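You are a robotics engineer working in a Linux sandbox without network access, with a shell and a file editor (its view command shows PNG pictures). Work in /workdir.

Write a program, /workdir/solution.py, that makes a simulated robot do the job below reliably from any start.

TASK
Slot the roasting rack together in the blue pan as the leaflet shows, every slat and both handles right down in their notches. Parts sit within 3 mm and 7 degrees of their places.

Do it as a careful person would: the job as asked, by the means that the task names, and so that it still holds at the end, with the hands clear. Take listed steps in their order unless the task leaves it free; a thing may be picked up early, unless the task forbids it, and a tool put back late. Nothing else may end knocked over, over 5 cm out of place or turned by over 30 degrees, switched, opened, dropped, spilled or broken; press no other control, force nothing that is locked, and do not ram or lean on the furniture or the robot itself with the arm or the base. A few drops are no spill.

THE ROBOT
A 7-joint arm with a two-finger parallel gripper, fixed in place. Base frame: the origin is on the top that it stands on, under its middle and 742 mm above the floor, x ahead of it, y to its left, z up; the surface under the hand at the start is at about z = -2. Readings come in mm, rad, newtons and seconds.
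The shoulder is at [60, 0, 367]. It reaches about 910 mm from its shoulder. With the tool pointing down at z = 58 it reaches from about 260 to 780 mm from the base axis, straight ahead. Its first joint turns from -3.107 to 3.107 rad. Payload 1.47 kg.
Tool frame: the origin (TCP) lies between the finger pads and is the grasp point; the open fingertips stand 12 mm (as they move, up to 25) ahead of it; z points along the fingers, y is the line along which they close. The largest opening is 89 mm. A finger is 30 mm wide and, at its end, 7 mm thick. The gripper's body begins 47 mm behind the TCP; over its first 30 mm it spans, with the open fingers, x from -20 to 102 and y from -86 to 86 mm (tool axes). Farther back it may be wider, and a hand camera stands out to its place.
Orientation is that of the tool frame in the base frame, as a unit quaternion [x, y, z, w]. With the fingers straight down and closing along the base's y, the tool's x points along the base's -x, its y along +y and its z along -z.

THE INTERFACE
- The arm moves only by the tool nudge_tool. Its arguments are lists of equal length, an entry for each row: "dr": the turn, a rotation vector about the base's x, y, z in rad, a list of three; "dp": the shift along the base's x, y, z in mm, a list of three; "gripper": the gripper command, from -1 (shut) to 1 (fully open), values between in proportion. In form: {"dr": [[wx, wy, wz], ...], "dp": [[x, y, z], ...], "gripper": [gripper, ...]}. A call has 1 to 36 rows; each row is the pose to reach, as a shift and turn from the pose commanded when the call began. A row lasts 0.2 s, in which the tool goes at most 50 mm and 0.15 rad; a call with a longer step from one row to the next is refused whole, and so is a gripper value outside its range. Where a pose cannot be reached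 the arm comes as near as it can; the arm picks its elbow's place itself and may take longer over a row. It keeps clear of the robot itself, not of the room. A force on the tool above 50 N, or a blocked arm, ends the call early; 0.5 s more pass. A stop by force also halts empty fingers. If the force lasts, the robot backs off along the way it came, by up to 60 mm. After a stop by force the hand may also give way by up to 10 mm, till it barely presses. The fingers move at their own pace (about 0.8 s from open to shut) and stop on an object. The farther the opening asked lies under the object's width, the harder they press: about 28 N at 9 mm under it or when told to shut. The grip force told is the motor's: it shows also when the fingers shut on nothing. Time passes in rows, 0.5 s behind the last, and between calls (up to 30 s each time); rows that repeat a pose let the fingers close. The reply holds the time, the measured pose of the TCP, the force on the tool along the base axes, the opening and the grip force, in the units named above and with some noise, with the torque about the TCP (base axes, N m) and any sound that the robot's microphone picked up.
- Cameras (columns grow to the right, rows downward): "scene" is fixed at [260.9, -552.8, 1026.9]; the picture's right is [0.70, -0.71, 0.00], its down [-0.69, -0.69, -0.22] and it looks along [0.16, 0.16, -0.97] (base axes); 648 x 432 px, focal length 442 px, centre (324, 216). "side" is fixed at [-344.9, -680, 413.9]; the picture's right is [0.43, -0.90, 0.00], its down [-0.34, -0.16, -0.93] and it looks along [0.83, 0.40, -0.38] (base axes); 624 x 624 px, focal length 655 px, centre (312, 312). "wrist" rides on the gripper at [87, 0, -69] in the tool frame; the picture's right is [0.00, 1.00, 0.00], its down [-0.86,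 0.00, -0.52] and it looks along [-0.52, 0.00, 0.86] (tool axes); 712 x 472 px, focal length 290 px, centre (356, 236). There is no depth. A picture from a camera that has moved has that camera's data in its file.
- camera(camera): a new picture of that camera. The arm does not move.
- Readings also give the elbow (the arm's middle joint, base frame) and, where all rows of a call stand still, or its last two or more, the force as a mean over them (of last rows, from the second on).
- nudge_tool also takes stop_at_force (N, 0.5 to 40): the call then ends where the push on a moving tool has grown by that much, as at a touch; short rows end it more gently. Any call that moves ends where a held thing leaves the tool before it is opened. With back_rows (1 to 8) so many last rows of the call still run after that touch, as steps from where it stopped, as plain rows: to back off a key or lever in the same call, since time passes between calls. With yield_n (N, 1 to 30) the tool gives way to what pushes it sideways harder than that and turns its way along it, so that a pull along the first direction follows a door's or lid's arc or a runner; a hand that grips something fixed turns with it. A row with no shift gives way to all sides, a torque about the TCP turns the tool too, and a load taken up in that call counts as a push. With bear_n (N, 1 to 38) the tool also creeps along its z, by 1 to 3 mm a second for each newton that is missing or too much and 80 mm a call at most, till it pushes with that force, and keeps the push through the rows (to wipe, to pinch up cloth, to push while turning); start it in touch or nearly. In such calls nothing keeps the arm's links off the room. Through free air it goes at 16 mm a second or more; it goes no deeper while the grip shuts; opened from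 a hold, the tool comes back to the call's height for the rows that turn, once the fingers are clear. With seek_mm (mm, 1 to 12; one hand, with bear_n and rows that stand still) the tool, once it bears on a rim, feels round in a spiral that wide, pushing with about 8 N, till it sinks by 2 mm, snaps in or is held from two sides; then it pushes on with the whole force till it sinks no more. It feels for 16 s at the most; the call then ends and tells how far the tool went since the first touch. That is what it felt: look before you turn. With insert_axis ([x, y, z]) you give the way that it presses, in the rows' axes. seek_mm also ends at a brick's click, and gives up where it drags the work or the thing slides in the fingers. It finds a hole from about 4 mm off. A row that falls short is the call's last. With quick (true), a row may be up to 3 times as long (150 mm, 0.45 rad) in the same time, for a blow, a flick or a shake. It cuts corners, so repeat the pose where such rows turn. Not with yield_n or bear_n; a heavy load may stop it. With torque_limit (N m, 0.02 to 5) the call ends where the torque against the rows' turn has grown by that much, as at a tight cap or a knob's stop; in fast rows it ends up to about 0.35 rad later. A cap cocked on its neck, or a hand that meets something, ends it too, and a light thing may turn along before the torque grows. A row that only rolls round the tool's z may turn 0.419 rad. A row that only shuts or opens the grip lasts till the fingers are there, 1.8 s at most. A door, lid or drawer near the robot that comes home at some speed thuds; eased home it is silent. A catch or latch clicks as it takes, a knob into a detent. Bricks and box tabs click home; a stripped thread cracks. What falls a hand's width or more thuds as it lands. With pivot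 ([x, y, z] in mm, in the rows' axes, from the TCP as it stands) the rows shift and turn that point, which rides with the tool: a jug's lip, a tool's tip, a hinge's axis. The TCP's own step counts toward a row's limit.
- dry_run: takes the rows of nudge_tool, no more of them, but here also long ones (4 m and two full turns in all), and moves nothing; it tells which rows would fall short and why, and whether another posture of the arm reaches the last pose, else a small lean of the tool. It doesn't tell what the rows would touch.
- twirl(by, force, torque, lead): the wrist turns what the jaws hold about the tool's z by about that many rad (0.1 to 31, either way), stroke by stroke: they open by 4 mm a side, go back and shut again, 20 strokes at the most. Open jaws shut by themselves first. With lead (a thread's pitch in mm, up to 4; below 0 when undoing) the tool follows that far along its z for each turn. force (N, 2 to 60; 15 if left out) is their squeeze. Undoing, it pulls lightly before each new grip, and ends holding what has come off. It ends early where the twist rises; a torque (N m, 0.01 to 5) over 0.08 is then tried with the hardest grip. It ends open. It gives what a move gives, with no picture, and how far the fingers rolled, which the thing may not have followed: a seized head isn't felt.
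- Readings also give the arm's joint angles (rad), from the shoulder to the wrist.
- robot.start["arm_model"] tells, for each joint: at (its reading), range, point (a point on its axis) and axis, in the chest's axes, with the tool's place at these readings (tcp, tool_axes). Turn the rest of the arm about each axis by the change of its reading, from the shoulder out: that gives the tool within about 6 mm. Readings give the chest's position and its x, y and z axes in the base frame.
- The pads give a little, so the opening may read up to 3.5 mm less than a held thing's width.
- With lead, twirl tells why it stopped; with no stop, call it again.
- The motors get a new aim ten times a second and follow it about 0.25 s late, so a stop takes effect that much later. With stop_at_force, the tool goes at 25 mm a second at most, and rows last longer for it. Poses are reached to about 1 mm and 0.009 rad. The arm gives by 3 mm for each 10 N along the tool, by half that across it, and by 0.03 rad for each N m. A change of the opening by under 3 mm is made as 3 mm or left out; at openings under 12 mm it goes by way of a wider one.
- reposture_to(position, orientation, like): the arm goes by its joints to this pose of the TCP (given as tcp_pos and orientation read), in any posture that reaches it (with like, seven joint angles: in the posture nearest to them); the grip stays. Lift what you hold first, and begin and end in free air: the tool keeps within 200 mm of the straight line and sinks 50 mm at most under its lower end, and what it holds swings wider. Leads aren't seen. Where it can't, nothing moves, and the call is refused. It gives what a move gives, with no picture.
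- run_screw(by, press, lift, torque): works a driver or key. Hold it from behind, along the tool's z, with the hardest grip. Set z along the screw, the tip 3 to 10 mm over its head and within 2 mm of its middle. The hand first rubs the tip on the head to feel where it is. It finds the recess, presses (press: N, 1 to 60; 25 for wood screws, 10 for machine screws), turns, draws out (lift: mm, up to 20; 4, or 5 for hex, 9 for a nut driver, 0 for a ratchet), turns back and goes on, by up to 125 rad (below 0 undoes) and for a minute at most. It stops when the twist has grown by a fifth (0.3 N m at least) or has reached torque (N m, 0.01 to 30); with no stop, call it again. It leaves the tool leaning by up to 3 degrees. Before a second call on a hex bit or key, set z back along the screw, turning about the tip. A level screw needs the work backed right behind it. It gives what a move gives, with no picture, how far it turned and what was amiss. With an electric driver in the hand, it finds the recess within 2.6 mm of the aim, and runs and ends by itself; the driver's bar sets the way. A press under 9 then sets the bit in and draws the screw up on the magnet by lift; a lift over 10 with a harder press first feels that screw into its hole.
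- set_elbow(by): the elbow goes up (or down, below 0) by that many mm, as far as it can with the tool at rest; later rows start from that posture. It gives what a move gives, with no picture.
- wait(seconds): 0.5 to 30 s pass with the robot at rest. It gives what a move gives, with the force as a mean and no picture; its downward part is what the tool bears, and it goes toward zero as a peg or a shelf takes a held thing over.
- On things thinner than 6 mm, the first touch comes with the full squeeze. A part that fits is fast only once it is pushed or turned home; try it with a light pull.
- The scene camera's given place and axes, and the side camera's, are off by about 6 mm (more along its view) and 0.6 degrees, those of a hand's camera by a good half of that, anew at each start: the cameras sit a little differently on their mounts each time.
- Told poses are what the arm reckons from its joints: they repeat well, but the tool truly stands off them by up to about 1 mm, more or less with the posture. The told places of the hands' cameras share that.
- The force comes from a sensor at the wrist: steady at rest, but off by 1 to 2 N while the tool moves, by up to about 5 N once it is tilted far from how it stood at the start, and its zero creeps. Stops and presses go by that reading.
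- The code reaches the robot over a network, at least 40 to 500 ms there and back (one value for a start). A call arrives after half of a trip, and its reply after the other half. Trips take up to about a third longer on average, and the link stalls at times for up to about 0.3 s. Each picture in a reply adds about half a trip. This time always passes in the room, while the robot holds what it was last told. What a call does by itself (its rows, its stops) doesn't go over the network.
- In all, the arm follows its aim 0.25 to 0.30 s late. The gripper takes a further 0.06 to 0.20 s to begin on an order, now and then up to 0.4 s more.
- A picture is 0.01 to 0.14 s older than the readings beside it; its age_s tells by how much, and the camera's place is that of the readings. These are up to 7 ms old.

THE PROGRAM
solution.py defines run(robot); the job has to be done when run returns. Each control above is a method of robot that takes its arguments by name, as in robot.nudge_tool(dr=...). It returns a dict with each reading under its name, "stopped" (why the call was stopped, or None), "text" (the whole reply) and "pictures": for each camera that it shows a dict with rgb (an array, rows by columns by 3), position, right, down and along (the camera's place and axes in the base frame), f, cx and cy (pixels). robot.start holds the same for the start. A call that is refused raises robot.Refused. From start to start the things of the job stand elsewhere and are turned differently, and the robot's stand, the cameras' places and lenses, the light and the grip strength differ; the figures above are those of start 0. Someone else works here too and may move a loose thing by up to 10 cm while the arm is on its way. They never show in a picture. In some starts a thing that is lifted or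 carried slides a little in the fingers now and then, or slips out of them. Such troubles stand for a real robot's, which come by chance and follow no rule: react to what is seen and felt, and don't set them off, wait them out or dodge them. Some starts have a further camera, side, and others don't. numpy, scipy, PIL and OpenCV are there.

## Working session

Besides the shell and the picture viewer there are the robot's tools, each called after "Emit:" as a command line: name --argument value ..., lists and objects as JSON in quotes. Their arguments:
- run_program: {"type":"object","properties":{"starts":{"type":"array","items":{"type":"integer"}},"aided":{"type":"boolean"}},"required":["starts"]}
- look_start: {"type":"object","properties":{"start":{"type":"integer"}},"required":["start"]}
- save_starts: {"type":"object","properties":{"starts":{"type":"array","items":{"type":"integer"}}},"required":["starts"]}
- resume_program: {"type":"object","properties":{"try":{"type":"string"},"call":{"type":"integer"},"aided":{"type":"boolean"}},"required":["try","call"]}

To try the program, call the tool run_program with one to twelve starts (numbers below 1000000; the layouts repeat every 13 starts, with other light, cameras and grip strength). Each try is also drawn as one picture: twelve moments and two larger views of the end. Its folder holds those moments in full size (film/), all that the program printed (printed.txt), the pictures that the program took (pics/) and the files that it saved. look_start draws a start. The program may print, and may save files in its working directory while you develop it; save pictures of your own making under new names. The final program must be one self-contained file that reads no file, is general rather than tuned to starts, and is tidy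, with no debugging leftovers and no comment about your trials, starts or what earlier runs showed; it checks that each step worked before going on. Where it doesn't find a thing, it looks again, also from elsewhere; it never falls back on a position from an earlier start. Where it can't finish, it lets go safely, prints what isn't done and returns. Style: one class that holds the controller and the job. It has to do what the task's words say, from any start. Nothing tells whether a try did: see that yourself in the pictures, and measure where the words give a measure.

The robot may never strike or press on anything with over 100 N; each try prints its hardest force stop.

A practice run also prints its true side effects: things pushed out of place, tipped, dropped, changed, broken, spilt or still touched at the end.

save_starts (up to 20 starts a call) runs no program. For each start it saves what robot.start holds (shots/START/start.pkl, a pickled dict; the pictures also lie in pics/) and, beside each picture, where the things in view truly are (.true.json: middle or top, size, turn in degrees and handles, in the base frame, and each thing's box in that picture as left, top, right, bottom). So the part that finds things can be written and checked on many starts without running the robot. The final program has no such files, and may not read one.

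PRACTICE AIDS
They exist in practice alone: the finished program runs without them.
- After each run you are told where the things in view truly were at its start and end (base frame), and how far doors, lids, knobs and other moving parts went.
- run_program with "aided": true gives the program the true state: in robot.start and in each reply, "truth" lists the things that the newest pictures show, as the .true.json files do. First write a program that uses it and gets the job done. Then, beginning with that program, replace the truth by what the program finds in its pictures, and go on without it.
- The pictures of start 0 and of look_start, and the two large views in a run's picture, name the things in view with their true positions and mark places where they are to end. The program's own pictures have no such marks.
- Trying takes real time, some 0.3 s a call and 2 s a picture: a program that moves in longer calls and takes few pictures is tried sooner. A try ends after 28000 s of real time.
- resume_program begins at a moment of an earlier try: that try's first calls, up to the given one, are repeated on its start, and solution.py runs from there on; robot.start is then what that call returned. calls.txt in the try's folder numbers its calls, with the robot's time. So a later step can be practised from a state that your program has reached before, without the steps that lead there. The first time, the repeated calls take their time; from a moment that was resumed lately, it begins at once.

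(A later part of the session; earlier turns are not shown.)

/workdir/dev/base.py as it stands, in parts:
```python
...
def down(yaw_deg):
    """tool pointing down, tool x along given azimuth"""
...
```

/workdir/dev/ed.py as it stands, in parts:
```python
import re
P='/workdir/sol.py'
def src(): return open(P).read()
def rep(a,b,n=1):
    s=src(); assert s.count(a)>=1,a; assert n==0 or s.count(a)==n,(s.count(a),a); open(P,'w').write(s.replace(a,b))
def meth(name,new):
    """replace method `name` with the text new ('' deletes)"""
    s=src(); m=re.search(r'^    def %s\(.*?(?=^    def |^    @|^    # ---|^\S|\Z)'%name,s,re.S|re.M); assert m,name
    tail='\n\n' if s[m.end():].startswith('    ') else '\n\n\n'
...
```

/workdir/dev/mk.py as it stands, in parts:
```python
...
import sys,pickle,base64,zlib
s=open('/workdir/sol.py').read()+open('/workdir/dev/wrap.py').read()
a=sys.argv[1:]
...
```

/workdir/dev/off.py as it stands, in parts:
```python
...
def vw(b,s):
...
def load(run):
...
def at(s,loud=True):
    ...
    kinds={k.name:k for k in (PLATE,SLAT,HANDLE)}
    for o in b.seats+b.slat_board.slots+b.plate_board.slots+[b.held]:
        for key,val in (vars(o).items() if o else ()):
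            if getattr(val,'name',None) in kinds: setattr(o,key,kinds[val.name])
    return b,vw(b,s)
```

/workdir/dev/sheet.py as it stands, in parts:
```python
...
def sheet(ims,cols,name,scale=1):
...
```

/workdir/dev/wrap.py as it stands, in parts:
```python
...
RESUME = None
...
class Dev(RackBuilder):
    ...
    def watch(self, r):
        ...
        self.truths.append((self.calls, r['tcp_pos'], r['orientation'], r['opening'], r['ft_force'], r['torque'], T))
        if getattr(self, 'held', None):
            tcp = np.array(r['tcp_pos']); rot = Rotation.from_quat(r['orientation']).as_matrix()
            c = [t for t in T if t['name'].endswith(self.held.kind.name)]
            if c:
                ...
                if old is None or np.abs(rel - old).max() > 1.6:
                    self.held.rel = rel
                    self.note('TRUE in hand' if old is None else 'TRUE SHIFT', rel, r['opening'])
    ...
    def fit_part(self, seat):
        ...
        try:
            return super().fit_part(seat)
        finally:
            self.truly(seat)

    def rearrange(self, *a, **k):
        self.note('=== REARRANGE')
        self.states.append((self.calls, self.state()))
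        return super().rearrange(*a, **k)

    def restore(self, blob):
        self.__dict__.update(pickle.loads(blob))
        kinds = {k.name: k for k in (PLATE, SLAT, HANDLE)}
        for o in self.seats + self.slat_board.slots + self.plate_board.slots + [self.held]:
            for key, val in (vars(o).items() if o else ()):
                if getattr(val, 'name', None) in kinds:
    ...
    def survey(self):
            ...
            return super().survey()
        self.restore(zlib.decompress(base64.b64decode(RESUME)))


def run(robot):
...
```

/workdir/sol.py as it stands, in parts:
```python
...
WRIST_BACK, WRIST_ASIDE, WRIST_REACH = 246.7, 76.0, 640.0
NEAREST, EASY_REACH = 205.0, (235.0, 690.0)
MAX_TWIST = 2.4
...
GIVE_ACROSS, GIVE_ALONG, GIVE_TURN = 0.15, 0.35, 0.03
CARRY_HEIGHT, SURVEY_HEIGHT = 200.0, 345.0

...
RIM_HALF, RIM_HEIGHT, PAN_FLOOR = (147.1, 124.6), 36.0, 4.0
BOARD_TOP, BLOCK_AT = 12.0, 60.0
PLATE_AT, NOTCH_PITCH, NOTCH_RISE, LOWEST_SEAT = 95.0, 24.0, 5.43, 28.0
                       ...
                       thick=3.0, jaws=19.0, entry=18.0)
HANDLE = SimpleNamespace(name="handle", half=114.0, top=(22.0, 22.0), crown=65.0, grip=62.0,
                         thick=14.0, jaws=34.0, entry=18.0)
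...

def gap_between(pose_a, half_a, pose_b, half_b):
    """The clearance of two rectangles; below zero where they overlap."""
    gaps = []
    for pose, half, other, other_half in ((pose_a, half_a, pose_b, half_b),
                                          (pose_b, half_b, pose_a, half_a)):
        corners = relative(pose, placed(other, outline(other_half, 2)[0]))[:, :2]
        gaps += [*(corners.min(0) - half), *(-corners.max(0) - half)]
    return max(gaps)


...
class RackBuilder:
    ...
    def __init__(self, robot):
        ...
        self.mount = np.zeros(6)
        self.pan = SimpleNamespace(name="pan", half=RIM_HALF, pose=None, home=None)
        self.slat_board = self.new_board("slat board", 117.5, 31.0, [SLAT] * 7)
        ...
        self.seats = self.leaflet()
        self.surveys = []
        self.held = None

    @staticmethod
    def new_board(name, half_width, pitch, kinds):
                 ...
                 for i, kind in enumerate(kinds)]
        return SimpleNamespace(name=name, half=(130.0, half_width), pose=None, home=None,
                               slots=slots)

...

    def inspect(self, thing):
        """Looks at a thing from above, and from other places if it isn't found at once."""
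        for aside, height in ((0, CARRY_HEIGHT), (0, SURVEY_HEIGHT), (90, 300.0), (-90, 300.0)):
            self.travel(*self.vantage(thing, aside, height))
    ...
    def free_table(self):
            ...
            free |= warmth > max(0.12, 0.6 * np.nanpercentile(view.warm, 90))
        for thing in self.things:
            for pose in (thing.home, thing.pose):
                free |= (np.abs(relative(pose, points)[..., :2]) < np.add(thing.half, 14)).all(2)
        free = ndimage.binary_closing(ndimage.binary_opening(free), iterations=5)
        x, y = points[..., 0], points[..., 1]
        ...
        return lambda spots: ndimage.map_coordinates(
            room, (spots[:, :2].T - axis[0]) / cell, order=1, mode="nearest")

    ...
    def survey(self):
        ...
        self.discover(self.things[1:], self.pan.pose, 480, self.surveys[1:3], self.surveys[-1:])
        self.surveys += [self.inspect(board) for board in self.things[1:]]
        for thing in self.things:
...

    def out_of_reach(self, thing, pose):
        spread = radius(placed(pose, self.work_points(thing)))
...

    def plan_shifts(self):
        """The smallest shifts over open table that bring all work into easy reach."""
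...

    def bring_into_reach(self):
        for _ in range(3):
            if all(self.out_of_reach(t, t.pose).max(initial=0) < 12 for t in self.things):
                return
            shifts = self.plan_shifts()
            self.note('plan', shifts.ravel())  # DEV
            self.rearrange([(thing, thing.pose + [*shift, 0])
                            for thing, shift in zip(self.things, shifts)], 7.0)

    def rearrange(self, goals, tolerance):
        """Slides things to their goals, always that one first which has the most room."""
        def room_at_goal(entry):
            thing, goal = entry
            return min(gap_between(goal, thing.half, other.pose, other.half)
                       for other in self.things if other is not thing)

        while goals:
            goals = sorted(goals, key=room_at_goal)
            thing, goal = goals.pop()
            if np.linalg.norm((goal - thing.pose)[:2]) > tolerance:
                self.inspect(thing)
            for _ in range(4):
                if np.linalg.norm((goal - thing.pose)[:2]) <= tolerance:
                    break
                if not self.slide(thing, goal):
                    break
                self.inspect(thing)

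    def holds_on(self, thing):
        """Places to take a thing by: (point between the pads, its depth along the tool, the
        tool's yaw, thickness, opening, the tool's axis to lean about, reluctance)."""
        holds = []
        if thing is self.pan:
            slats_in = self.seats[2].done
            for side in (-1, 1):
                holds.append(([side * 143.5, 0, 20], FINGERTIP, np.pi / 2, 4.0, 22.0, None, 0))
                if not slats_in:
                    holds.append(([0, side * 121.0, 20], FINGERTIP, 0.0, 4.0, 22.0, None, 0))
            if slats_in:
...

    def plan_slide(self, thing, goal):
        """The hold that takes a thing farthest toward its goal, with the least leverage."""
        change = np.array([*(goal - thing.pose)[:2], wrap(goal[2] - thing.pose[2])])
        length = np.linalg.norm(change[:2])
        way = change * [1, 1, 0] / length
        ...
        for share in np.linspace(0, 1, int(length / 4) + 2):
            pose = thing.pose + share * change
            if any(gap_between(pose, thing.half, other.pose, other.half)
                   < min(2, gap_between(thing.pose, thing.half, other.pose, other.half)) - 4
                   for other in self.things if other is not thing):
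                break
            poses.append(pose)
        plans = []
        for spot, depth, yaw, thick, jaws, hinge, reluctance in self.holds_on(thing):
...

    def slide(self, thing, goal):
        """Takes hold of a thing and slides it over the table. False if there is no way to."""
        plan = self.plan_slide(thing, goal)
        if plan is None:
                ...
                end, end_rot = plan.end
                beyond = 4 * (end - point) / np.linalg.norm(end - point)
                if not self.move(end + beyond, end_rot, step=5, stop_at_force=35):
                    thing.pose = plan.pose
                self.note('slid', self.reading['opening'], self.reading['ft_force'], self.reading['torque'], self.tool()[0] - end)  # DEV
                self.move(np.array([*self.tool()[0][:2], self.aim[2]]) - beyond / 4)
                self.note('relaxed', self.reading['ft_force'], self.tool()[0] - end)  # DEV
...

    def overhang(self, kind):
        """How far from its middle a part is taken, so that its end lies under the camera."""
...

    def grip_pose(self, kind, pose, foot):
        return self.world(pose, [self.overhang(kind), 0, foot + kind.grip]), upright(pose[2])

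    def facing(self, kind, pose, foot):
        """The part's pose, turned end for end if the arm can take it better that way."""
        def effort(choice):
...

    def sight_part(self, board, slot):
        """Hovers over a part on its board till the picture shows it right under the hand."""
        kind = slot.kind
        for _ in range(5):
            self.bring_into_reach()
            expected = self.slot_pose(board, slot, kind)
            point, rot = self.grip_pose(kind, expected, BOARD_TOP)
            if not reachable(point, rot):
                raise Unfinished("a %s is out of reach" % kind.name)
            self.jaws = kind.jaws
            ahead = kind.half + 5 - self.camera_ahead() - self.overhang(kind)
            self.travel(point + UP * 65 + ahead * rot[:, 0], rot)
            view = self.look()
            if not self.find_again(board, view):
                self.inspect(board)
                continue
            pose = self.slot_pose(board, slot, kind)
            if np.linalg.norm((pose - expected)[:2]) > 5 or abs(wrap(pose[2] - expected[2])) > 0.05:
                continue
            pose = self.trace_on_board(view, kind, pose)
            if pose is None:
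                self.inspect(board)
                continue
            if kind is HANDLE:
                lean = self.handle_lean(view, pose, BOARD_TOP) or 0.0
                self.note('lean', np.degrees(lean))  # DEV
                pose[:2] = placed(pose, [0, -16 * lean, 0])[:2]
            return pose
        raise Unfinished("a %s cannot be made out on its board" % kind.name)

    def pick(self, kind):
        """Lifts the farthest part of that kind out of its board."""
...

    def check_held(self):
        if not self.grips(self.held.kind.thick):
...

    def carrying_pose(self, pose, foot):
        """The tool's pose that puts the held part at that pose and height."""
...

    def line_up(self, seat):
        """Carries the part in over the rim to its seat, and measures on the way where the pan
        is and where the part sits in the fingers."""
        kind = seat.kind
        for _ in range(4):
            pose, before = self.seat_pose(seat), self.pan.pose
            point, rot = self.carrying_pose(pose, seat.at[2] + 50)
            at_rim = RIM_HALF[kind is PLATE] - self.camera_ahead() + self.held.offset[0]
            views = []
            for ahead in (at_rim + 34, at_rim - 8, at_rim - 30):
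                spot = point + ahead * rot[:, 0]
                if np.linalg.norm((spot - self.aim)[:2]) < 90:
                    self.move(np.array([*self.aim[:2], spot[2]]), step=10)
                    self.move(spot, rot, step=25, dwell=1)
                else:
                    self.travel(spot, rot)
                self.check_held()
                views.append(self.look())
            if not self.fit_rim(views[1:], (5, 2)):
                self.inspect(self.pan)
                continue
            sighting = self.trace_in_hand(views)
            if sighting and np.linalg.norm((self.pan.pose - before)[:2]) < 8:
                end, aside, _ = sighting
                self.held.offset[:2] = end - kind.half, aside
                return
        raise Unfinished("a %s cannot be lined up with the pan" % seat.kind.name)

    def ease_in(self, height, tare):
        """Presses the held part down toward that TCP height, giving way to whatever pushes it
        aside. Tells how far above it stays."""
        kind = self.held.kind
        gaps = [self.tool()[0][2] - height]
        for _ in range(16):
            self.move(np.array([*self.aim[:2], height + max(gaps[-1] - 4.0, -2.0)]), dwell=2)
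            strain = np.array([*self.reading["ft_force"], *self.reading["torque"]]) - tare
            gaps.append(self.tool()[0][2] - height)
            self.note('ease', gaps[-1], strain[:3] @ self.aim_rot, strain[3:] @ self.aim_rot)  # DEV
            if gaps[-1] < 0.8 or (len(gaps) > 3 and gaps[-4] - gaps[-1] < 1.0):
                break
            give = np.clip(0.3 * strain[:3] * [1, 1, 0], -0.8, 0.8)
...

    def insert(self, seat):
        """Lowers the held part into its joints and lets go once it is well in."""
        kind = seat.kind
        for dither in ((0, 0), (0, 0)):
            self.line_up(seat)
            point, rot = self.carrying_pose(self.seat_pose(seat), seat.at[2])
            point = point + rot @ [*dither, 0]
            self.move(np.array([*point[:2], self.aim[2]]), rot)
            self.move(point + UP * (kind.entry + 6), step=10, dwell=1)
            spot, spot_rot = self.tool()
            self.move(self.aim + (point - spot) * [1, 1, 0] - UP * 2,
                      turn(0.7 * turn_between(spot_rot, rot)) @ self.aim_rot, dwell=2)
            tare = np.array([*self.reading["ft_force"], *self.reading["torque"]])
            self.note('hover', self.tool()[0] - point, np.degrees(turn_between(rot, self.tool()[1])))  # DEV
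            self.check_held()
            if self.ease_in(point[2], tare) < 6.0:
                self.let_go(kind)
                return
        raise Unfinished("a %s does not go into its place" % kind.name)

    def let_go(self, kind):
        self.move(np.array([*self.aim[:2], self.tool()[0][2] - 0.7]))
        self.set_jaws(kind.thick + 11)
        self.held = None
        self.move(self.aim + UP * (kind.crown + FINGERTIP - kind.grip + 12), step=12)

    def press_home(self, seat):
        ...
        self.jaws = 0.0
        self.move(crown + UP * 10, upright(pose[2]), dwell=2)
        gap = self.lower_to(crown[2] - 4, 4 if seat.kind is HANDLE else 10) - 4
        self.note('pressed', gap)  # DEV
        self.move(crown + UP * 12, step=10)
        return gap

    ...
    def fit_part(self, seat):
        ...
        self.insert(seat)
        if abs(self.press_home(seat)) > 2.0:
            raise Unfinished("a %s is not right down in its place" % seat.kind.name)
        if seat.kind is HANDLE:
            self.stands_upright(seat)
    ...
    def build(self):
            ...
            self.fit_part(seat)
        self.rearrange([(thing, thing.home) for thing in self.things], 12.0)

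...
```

```bash
cd /workdir && cat > dev/p.py <<'E'
from ed import *
rep('''CARRY_HEIGHT, SURVEY_HEIGHT = 200.0, 345.0''','''CARRY_HEIGHT, SURVEY_HEIGHT, HEADROOM = 200.0, 345.0, 100.0''')
rep('crown=65.0, grip=62.0','crown=65.0, grip=58.0')
rep('''def gap_between(pose_a, half_a, pose_b, half_b):
    """The clearance of two rectangles; below zero where they overlap."""
    gaps = []
    for pose, half, other, other_half in ((pose_a, half_a, pose_b, half_b),
                                          (pose_b, half_b, pose_a, half_a)):
        corners = relative(pose, placed(other, outline(other_half, 2)[0]))[:, :2]
        gaps += [*(corners.min(0) - half), *(-corners.max(0) - half)]
    return max(gaps)
''','''def gap_between(thing, other, shift):
    """The clearance of two things once the first is shifted; below zero where they overlap."""
    gap = -np.inf
    for yaw in np.add.outer([thing.pose[2], other.pose[2]], [0, np.pi / 2]).ravel():
        extent = sum(np.abs(heading(yaw - t.pose[2])[:2]) @ t.half for t in (thing, other))
        apart = (thing.pose[:2] + shift - other.pose[:2]) @ heading(yaw)[:2]
        gap = np.maximum(gap, np.abs(apart) - extent)
    return gap
''')
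rep('''            for pose in (thing.home, thing.pose):
                free |= (np.abs(relative(pose, points)[..., :2]) < np.add(thing.half, 14)).all(2)
''','''            free |= (np.abs(relative(thing.pose, points)[..., :2]) < np.add(thing.half, 14)).all(2)
''')
rep('''            room, (spots[:, :2].T - axis[0]) / cell, order=1, mode="nearest")''',
'''            room, (np.moveaxis(spots[..., :2], -1, 0) - axis[0]) / cell, order=1, mode="nearest")''')
rep('''        for thing in self.things:
            thing.home = thing.pose.copy()
''','''        self.room = self.free_table()
''')
rep('''half=RIM_HALF, pose=None, home=None)''','''half=RIM_HALF, pose=None, slid=np.zeros(3),
                                   slots=[])''')
rep('''pose=None, home=None,
''','''pose=None, slid=np.zeros(3),
''')
rep('''        self.surveys = []
''','''        self.surveys = []
        self.room = None
''')
meth('out_of_reach','''
    def out_of_reach(self, thing, shifts=(0.0, 0.0)):
        """By how much the work on a thing lies outside easy reach after each of the shifts."""
        points = placed(thing.pose, self.work_points(thing))[:, :2]
        spread = radius(np.asarray(shifts)[..., None, :] + points)
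        return np.maximum(EASY_REACH[0] - spread, spread - EASY_REACH[1]).max(-1, initial=0)
''')
meth('plan_shifts','''
    def shift_costs(self, thing, shifts):
        """How bad each shift is: long, not into reach, or close to something on its way."""
        rim = placed(thing.pose, outline(thing.half, 21)[0])[:, :2]
        wanted = np.minimum(self.room(rim), 20)
        crowding = np.max([(wanted - self.room(rim + share * shifts[:, None])).max(1)
                           for share in np.linspace(0, 1, 7)], axis=0)
        return (0.1 * np.linalg.norm(shifts, axis=1) + 0.1 * crowding ** 2
                + 0.1 * self.out_of_reach(thing, shifts) ** 2)

    def plan_shifts(self):
        """Short shifts over open table that bring all work into easy reach, one for each thing."""
        steps = np.arange(-264, 265, 4.0)
        pan_shifts = grid(steps[::3], steps[::3], 0.0)[..., :2].reshape(-1, 1, 2)
        total, choices = self.shift_costs(self.pan, pan_shifts[:, 0]), [pan_shifts[:, 0]]
        for board in self.things[1:]:
            shifts = np.vstack([np.outer(steps, heading(board.pose[2] + np.pi / 2 + slant)[:2])
                                for slant in (0, -MAX_SLANT, MAX_SLANT)])
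            ends = shifts - pan_shifts
            gaps = [np.minimum.reduce([gap_between(board, self.pan, first + share * (ends - first))
                                       for share in (0, 0.5, 1)])
                    for first in (shifts, -pan_shifts)]
            crowding = np.maximum(0, min(16, gap_between(board, self.pan, 0)) - np.maximum(*gaps))
            costs = (self.shift_costs(board, shifts) + 0.2 * crowding ** 2
                     + 0.1 * np.abs(shifts @ heading(board.pose[2])[:2]))
            total += costs.min(1)
            choices.append(shifts[costs.argmin(1)])
        self.note('plan cost', total.min())  # DEV
        return [choice[total.argmin()] for choice in choices]
''')
meth('bring_into_reach','''
    def bring_into_reach(self):
        for _ in range(3):
            if max(self.out_of_reach(thing) for thing in self.things) < 12:
                return
            shifts = self.plan_shifts()
            self.note('plan', shifts)  # DEV
            self.rearrange([(thing, thing.pose + [*shift, 0])
                            for thing, shift in zip(self.things, shifts)], 7.0)
''')
meth('rearrange','''
    def rearrange(self, goals, tolerance):
        """Slides things to their goals, always that one first which has the most room."""
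        def room_at_goal(entry):
            thing, goal = entry
            return min(gap_between(thing, other, (goal - thing.pose)[:2])
                       for other in self.things if other is not thing)

        while goals:
            goals = sorted(goals, key=room_at_goal)
            thing, goal = goals.pop()
            if np.linalg.norm(self.way_to(thing, goal)[:2]) > tolerance:
                self.inspect(thing)
            for _ in range(4):
                before, change = thing.pose, self.way_to(thing, goal)
                if np.linalg.norm(change[:2]) <= tolerance or not self.slide(thing, change):
                    break
                self.inspect(thing)
                thing.slid = thing.slid + thing.pose - before

    @staticmethod
    def way_to(thing, goal):
        """The change of pose toward a goal. A board that is held by one of its parts only goes
        across its slots, for the part would slide along them."""
        along, across, _ = relative(thing.pose, goal)
        if any(slot.kind for slot in thing.slots):
            along = np.clip(along, -MAX_SLANT * abs(across), MAX_SLANT * abs(across))
        return placed((0, 0, thing.pose[2]), [along, across, wrap(goal[2] - thing.pose[2])])
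''')
rep('''    def plan_slide(self, thing, goal):
        """The hold that takes a thing farthest toward its goal, with the least leverage."""
        change = np.array([*(goal - thing.pose)[:2], wrap(goal[2] - thing.pose[2])])
''','''    def plan_slide(self, thing, change):
        """The hold that gets most of a change of pose done, with the least leverage."""
''')
rep('''            pose = thing.pose + share * change
            if any(gap_between(pose, thing.half, other.pose, other.half)
                   < min(2, gap_between(thing.pose, thing.half, other.pose, other.half)) - 4
                   for other in self.things if other is not thing):
                break
            poses.append(pose)
''','''            if any(gap_between(thing, other, share * change[:2])
                   < min(2, gap_between(thing, other, 0)) - 4
                   for other in self.things if other is not thing):
                break
            poses.append(thing.pose + share * change)
''')
rep('''    def slide(self, thing, goal):''','''    def slide(self, thing, change):''')
rep('''self.plan_slide(thing, goal)''','''self.plan_slide(thing, change)''')
rep('''BOARD_TOP, BLOCK_AT = 12.0, 60.0''','''BOARD_TOP, BLOCK_AT, MAX_SLANT = 12.0, 60.0, 0.12''')
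for n in ('overhang','check_held','carrying_pose','ease_in'): meth(n,'')
meth('grip_pose','''
    def grip_pose(self, kind, pose, foot):
        """The tool's pose on the middle of an upright part whose lower edge is at that height."""
        return self.world(pose, [0, 0, foot + kind.grip]), upright(pose[2])
''')
meth('sight_part','''
    def sight_part(self, board, slot):
        """Hovers over a part on its board till the picture shows it right under the hand."""
        kind = slot.kind
        for _ in range(5):
            self.bring_into_reach()
            expected = self.slot_pose(board, slot, kind)
            point, rot = self.grip_pose(kind, expected, BOARD_TOP)
            if not reachable(point, rot):
                raise Unfinished("a %s is out of reach" % kind.name)
            self.jaws = kind.jaws
            self.travel(point + UP * 65 + (kind.half + 5 - self.camera_ahead()) * rot[:, 0], rot)
            view = self.look()
            if not self.find_again(board, view):
                self.inspect(board)
                continue
            pose = self.slot_pose(board, slot, kind)
            if np.linalg.norm((pose - expected)[:2]) > 5 or abs(wrap(pose[2] - expected[2])) > 0.05:
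                continue
            change = self.trace(view, kind, pose, BOARD_TOP)
            if change is None:
                self.inspect(board)
                continue
            pose = shifted(pose, change)
            if kind is HANDLE:
                lean = self.handle_lean(view, pose, BOARD_TOP) or 0.0
                self.note('lean', np.degrees(lean))  # DEV
                pose = shifted(pose, [0, -16 * lean, 0])
            return pose
        raise Unfinished("a %s cannot be made out on its board" % kind.name)
''')
meth('pick','''
    def take(self, kind, pose, foot):
        """Grips an upright part from just above it and lifts it. False if that misses."""
        point, rot = self.grip_pose(kind, pose, foot)
        self.jaws = kind.jaws
        self.move(point + UP * (kind.crown + FINGERTIP - kind.grip + 12), rot, step=20, dwell=1)
        if not self.move(point, step=5, stop_at_force=8):
            self.set_jaws(0.0)
            self.note('grip', self.reading['opening'], self.reading['ft_force'], self.tool()[0] - point)  # DEV
            if self.grips(kind.thick):
                self.held = kind
                self.move(point + UP * 25, step=6)
                return True
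            self.set_jaws(kind.jaws)
        self.move(point + UP * 65, step=20)
        return False

    def pick(self, kind):
        """Lifts that part of a kind out of its board which stands nearest to the pan."""
        board = self.slat_board if kind is SLAT else self.plate_board
        toward = np.sign(relative(board.pose, self.pan.pose)[1])
        slot = max((slot for slot in board.slots if slot.kind is kind),
                   key=lambda slot: toward * slot.y)
        for _ in range(4):
            pose = self.sight_part(board, slot)
            slot.kind = None
            if self.take(kind, pose, BOARD_TOP):
                return
            slot.kind = kind
        raise Unfinished("a %s could not be picked up" % kind.name)
''')
meth('line_up','''
    def line_up(self, seat):
        """Carries the part over its seat, with a close look at the pan's rim on the way."""
        kind = seat.kind
        ahead = RIM_HALF[kind is PLATE] - 8 - self.camera_ahead()
        for _ in range(4):
            point, rot = self.grip_pose(kind, self.seat_pose(seat), seat.at[2] + 50)
            self.travel(point + ahead * rot[:, 0], rot, self.headroom() + kind.grip)
            if self.fit_rim([self.look()], (8, 4, 2)):
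                self.move(*self.grip_pose(kind, self.seat_pose(seat), seat.at[2] + 45), step=25)
                return
            self.inspect(self.pan)
        raise Unfinished("a %s cannot be lined up with the pan" % kind.name)

    def headroom(self):
        """The height at which a carried part's lower edge clears everything."""
        handle_in = any(seat.done and seat.kind is HANDLE for seat in self.seats)
        return HEADROOM + 38 * handle_in

    def wiggle(self, reach):
        """Rubs the held part to and fro under a light push, so that it drops into its joints."""
        middle, rot = np.array([*self.aim[:2], self.tool()[0][2] - 2.0]), self.aim_rot
        strokes = np.sin(np.arange(1, 9) * np.pi / 4)
        shifts = [np.zeros(3)] + [reach * stroke * rot @ heading(angle)
                                  for angle in np.radians([0, 90, 45, 135]) for stroke in strokes]
        self.follow([(middle + shift, rot) for shift in shifts])

    def work_in(self, seat):
        """Lowers the held part into its joints till it sinks no more. Tells how far the hand
        stays above its goal, which it also does when the part has sagged in the fingers."""
        height = self.table + seat.at[2] + seat.kind.grip
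        tare = self.load()
        self.move(np.array([*self.aim[:2], height + seat.kind.entry + 4]), step=4, stop_at_force=4)
        gap = self.lower_to(height - 3, 6) - 3
        self.note('first gap', gap)  # DEV
        reaches = [3.0, 5.0]
        while gap > 2.0 and reaches:
            self.wiggle(reaches[0])
            before, gap = gap, self.lower_to(height - 3, 6) - 3
            self.note('!! wiggle', reaches[0], before, gap)  # DEV
            if before - gap < 1.5:
                reaches = reaches[1:] if gap > 6 else []
        self.move(np.array([*self.aim[:2], self.tool()[0][2] - 1.0]))
        for _ in range(3):
            strain = self.load() - tare
            give = np.clip(0.3 * strain[:3] * [1, 1, 0], -1.0, 1.0)
            twist = np.clip(GIVE_TURN * strain[5], -0.008, 0.008)
            self.note('strain', strain[:3] @ self.aim_rot, strain[3:] @ self.aim_rot)  # DEV
            if np.linalg.norm(give) < 0.4 and abs(twist) < 0.003:
                break
            self.move(self.aim + give, turn(UP * twist) @ self.aim_rot)
        return gap
''')
meth('insert','''
    def insert(self, seat):
        """Sets the held part into its seat, and takes it out again while it isn't right down."""
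        kind = seat.kind
        for _ in range(4):
            self.line_up(seat)
            self.work_in(seat)
            self.note('bias', relative(self.seat_pose(seat), self.tool()[0])[:2], np.degrees(turn_between(upright(self.seat_pose(seat)[2]), self.tool()[1])))  # DEV
            self.fit_rim([self.look()], (6, 2))
            self.note('bias', relative(self.seat_pose(seat), self.tool()[0])[:2], np.degrees(turn_between(upright(self.seat_pose(seat)[2]), self.tool()[1])))  # DEV
            self.let_go(kind)
            gap = self.press_home(seat)
            if abs(gap) < 2.0:
                return
            self.note('!! high', gap)  # DEV
            if not self.take(kind, self.seat_pose(seat), seat.at[2] + gap):
                break
        raise Unfinished("a %s does not go into its place" % kind.name)
''')
meth('let_go','''
    def let_go(self, kind):
        self.held = None
        self.set_jaws(kind.thick + 11)
        self.move(self.aim + UP * (kind.crown + FINGERTIP - kind.grip + 12), step=12)
''')
rep('''        self.move(crown + UP * 10, upright(pose[2]), dwell=2)
''','''        self.move(np.array([*crown[:2], self.aim[2]]), upright(pose[2]), dwell=2)
''')
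rep('''        self.move(crown + UP * 12, step=10)
''','''        self.move(crown + UP * (gap + 12), step=10)
''')
rep('''        if abs(self.press_home(seat)) > 2.0:
            raise Unfinished("a %s is not right down in its place" % seat.kind.name)
''','')
rep('''(thing, thing.home) for''','''(thing, thing.pose - thing.slid) for''')
E
python3 dev/p.py && sed -i 's/self.held.kind.name/self.held.name/; s/old = getattr(self.held, .rel., None)/old = self.__dict__.get("rel")/; s/self.held.rel = rel/self.rel = rel/' dev/wrap.py && python3 - <<'E'
s=open('/workdir/dev/wrap.py').read()
s=s.replace("""        if getattr(self, 'held', None):
""","""        if not getattr(self, 'held', None):
            self.rel = None
        else:
""")
s=s.replace("""self.plate_board.slots + [self.held]:""","""self.plate_board.slots + [self]:""")
s=s.replace("""        self.restore(zlib.decompress(base64.b64decode(RESUME)))
""","""        self.restore(zlib.decompress(base64.b64decode(RESUME)))
        self.room = lambda p: np.full(p.shape[:-1], 50.0)
""")
open('/workdir/dev/wrap.py','w').write(s)
s=open('/workdir/dev/off.py').read()
s=s.replace("+[b.held]:","+[b]:")
s=s.replace("    return b,vw(b,s)","    b.pan.slots=[]\n    return b,vw(b,s)")
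open('/workdir/dev/off.py','w').write(s)
E
cat > dev/t.py <<'E'
from off import *
ims=[]
for run in ['009_start0','009_start1','009_start2','008_start3','009_start4','009_start5','009_start7','009_start8','009_start9']:
    S=load(run)
    n=[i for i,s in enumerate(S) if s['tag']=='inspect'][1]
    b,_=at(S[n+1],False)
    b.surveys=[vw(b,s) for s in S[2:n+1]]
    t=time.time(); b.room=b.free_table(); t1=time.time(); sh=b.plan_shifts()
    print(run,np.ravel(sh).round(),[round(float(b.out_of_reach(x,s))) for x,s in zip(b.things,sh)],round(t1-t,1),round(time.time()-t1,1))
    ax=np.arange(-1000,1000,3.0); g=grid(ax,ax,0); im=np.where(b.room(g)>0,230,90).astype(np.uint8)[...,None].repeat(3,2).copy()
    px=lambda p:((p[...,1::-1]+1000)/3).astype(np.int32)
    for x,s in zip(b.things,sh):
        c=placed(x.pose,np.array([[1,1,0],[1,-1,0],[-1,-1,0],[-1,1,0]])*[*x.half,0])
        cv2.polylines(im,[px(c)],True,(0,0,255),1); cv2.polylines(im,[px(c+[*s,0])],True,(255,0,0),2)
    cv2.circle(im,tuple(px(SHOULDER).tolist()),230,(0,160,0),1)
    ims.append(im[170:])
sheet(ims,3,'v/a.png',0.7)
E
rm -f v/*; python3 dev/t.py
```

```text
009_start0 [-192.  -12. -176.   -9. -189.   31.] [0, 0, 0] 0.1 0.7
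009_start1 [ 12.  96.  -8. 100.  10.  59.] [0, 0, 0] 0.1 0.7
009_start2 [24. 72. 18. 86.  2. 68.] [0, 2, 0] 0.1 0.6
008_start3 [-132.   60. -116.    1. -160.   36.] [0, 0, 0] 0.1 0.6
009_start4 [-240.   36. -262.  -34. -254.  -35.] [0, 0, 0] 0.1 0.6
009_start5 [-144.   12. -104.   -5. -148.   11.] [0, 0, 0] 0.1 0.6
009_start7 [ -48.  180. -104.  121. -107.   63.] [0, 0, 0] 0.1 0.6
009_start8 [ 84. 120.  35. 136.  11.  99.] [0, 0, 0] 0.1 0.6
009_start9 [  72. -192.   35. -181.  -38. -229.] [0, 0, 15] 0.1 0.6
```

View /workdir/v/a.png

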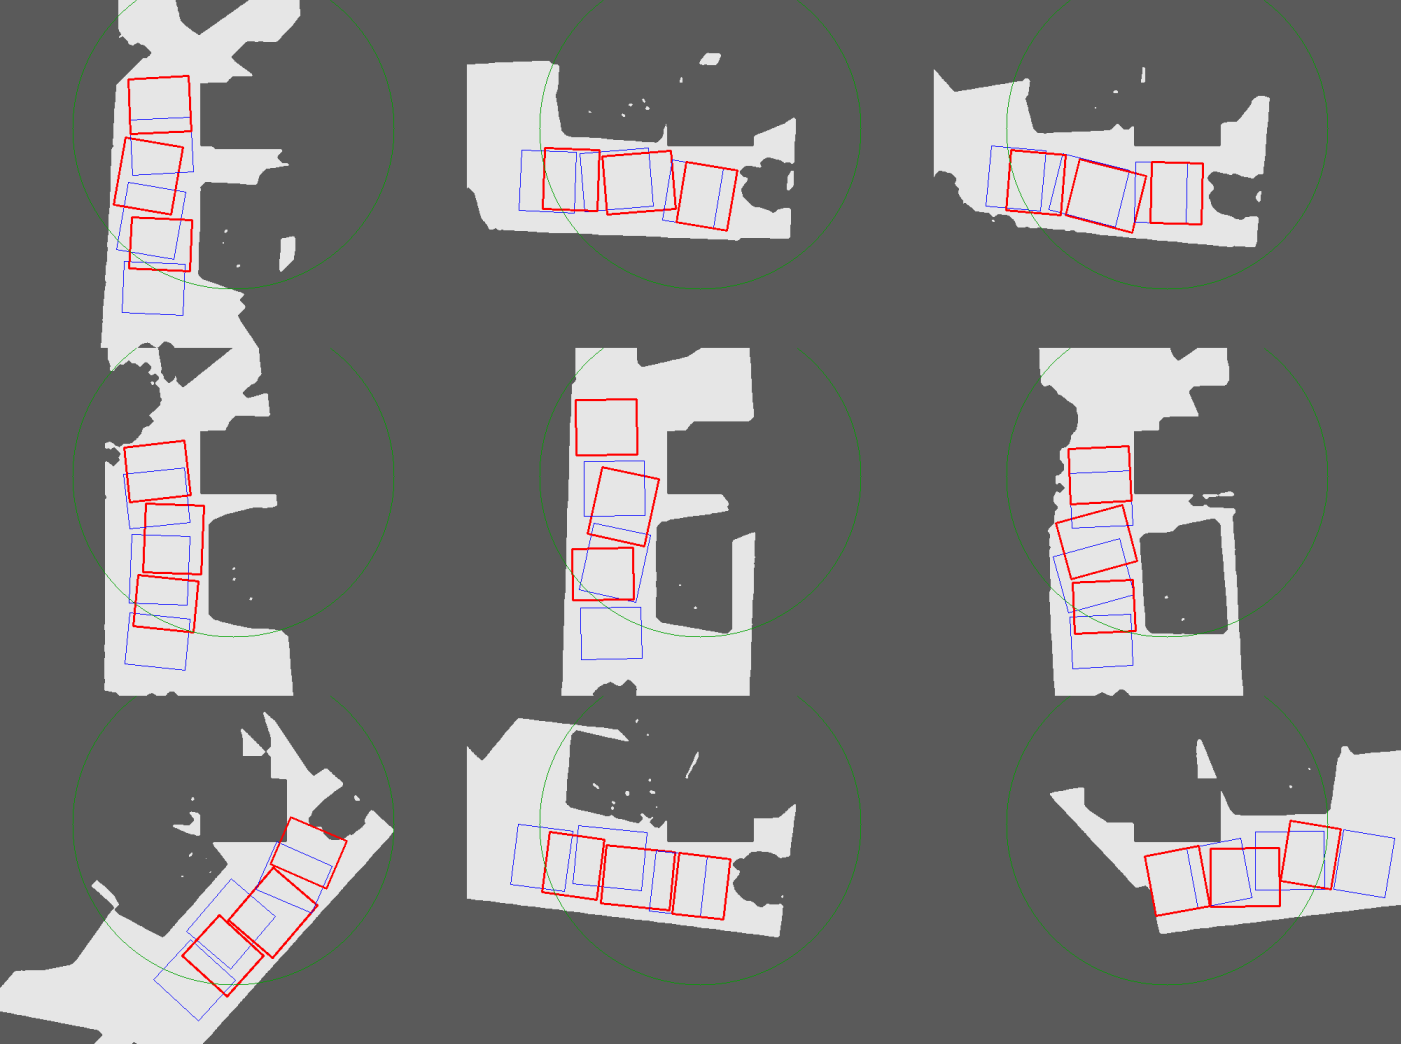

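```bash
cd /workdir && cat > dev/p.py <<'E'
from ed import *
rep('12.0, 60.0, 0.12','12.0, 60.0, 0.5')
rep('''            shifts = np.vstack([np.outer(steps, heading(board.pose[2] + np.pi / 2 + slant)[:2])
                                for slant in (0, -MAX_SLANT, MAX_SLANT)])
''','''            local = np.vstack([np.outer(steps, [slant, 1, 0])
                               for slant in np.linspace(-MAX_SLANT, MAX_SLANT, 7)])
            shifts = placed((0, 0, board.pose[2]), local)[:, :2]
''')
rep('''            costs = (self.shift_costs(board, shifts) + 0.2 * crowding ** 2
                     + 0.1 * np.abs(shifts @ heading(board.pose[2])[:2]))
''','''            costs = self.shift_costs(board, shifts) + 0.2 * crowding ** 2 + 0.4 * abs(local[:, 0])
''')
rep('''np.arange(-264, 265, 4.0)
        pan_shifts = grid(steps[::3], steps[::3], 0.0)''','''np.arange(-270, 271, 5.0)
        pan_shifts = grid(steps[::2], steps[::2], 0.0)''')
rep('(235.0, 690.0)','(235.0, 694.0)')
E
python3 dev/p.py; rm -f v/*; python3 dev/t.py
```

```text
009_start0 [-150.  -20. -180.   -9. -149.   31.] [0, 0, 0] 0.1 2.1
009_start1 [ 10.  80. -37.  82.   8.  49.] [0, 0, 0] 0.1 2.0
009_start2 [30. 70.  7. 80.  2. 70.] [0, 1, 0] 0.1 1.9
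008_start3 [-120.   60. -106.    6. -139.   63.] [0, 0, 3] 0.1 2.0
009_start4 [-130.   20. -120.  -41. -136.   43.] [0, 0, 6] 0.1 2.1
009_start5 [-120.   10.  -80.   -4. -132.   37.] [0, 0, 0] 0.1 2.1
009_start7 [-110.   50.  -46.  120.  -75.   90.] [0, 5, 0] 0.1 2.1
009_start8 [ 70. 100.  72. 106.  10.  89.] [0, 2, 0] 0.1 1.9
009_start9 [  70. -190.   35. -182.  -37. -227.] [0, 0, 13] 0.1 1.9
```

View /workdir/v/a.png

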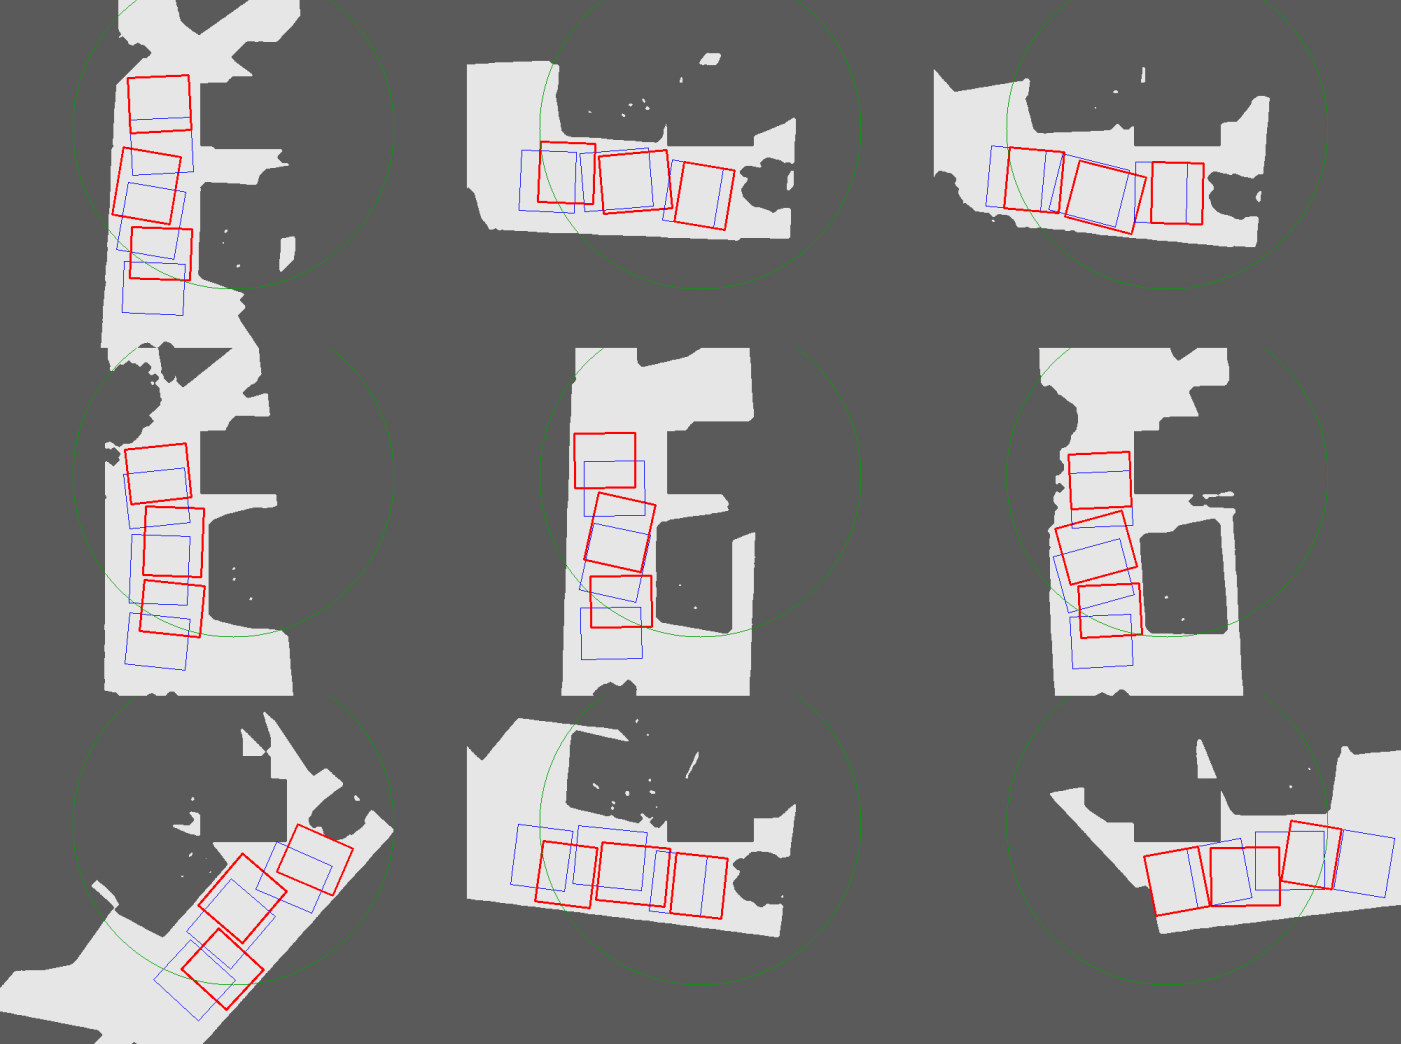

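```bash
cd /workdir && cat > dev/p.py <<'E'
from ed import *
rep('''    def inspect(self, thing):''','''    def inspect(self, thing, first_height=CARRY_HEIGHT):''')
rep('''((0, CARRY_HEIGHT), (0, SURVEY''','''((0, first_height), (0, SURVEY''')
rep('''[self.inspect(board) for''','''[self.inspect(board, 280.0) for''')
rep('''                beyond = 4 * (end - point) / np.linalg.norm(end - point)
                if not self.move(end + beyond, end_rot, step=5, stop_at_force=35):
''','''                beyond = 4 * (end - point) / np.linalg.norm(end - point)
                press = -3.0 * UP * any(slot.kind for slot in thing.slots)
                self.move(point + press)
                if not self.move(end + beyond + press, end_rot, step=5, stop_at_force=35):
''')
rep('''self.move(np.array([*self.tool()[0][:2], self.aim[2]]) - beyond / 4)''','''self.move(np.array([*self.tool()[0][:2], point[2]]) - beyond / 4)''')
E
python3 dev/p.py; python3 - <<'E'
s=open('/workdir/dev/wrap.py').read()
s=s.replace("""            return super().fit_part(seat)
""","""            return super().fit_part(seat)
        except Slipped:
            self.note('!! SLIP', seat.kind.name, self.calls, self.reading['stopped'], self.aim)
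            self.states.append((self.calls, self.state()))
            spot, rot = self.aim, self.aim_rot
            self.look()
            self.jaws = MAX_OPENING
            for h, d in ((150, 0), (260, 0), (200, 1.2), (200, -1.2)):
                self.travel(within([*spot[:2], h], *EASY_REACH), rot if d == 0 else upright(bearing(spot) + d), 0)
                self.look()
            if seat.kind is PLATE:
                raise
            seat.done = True
""")
open('/workdir/dev/wrap.py','w').write(s)
E
python3 dev/mk.py
```

```text
(no output)
```

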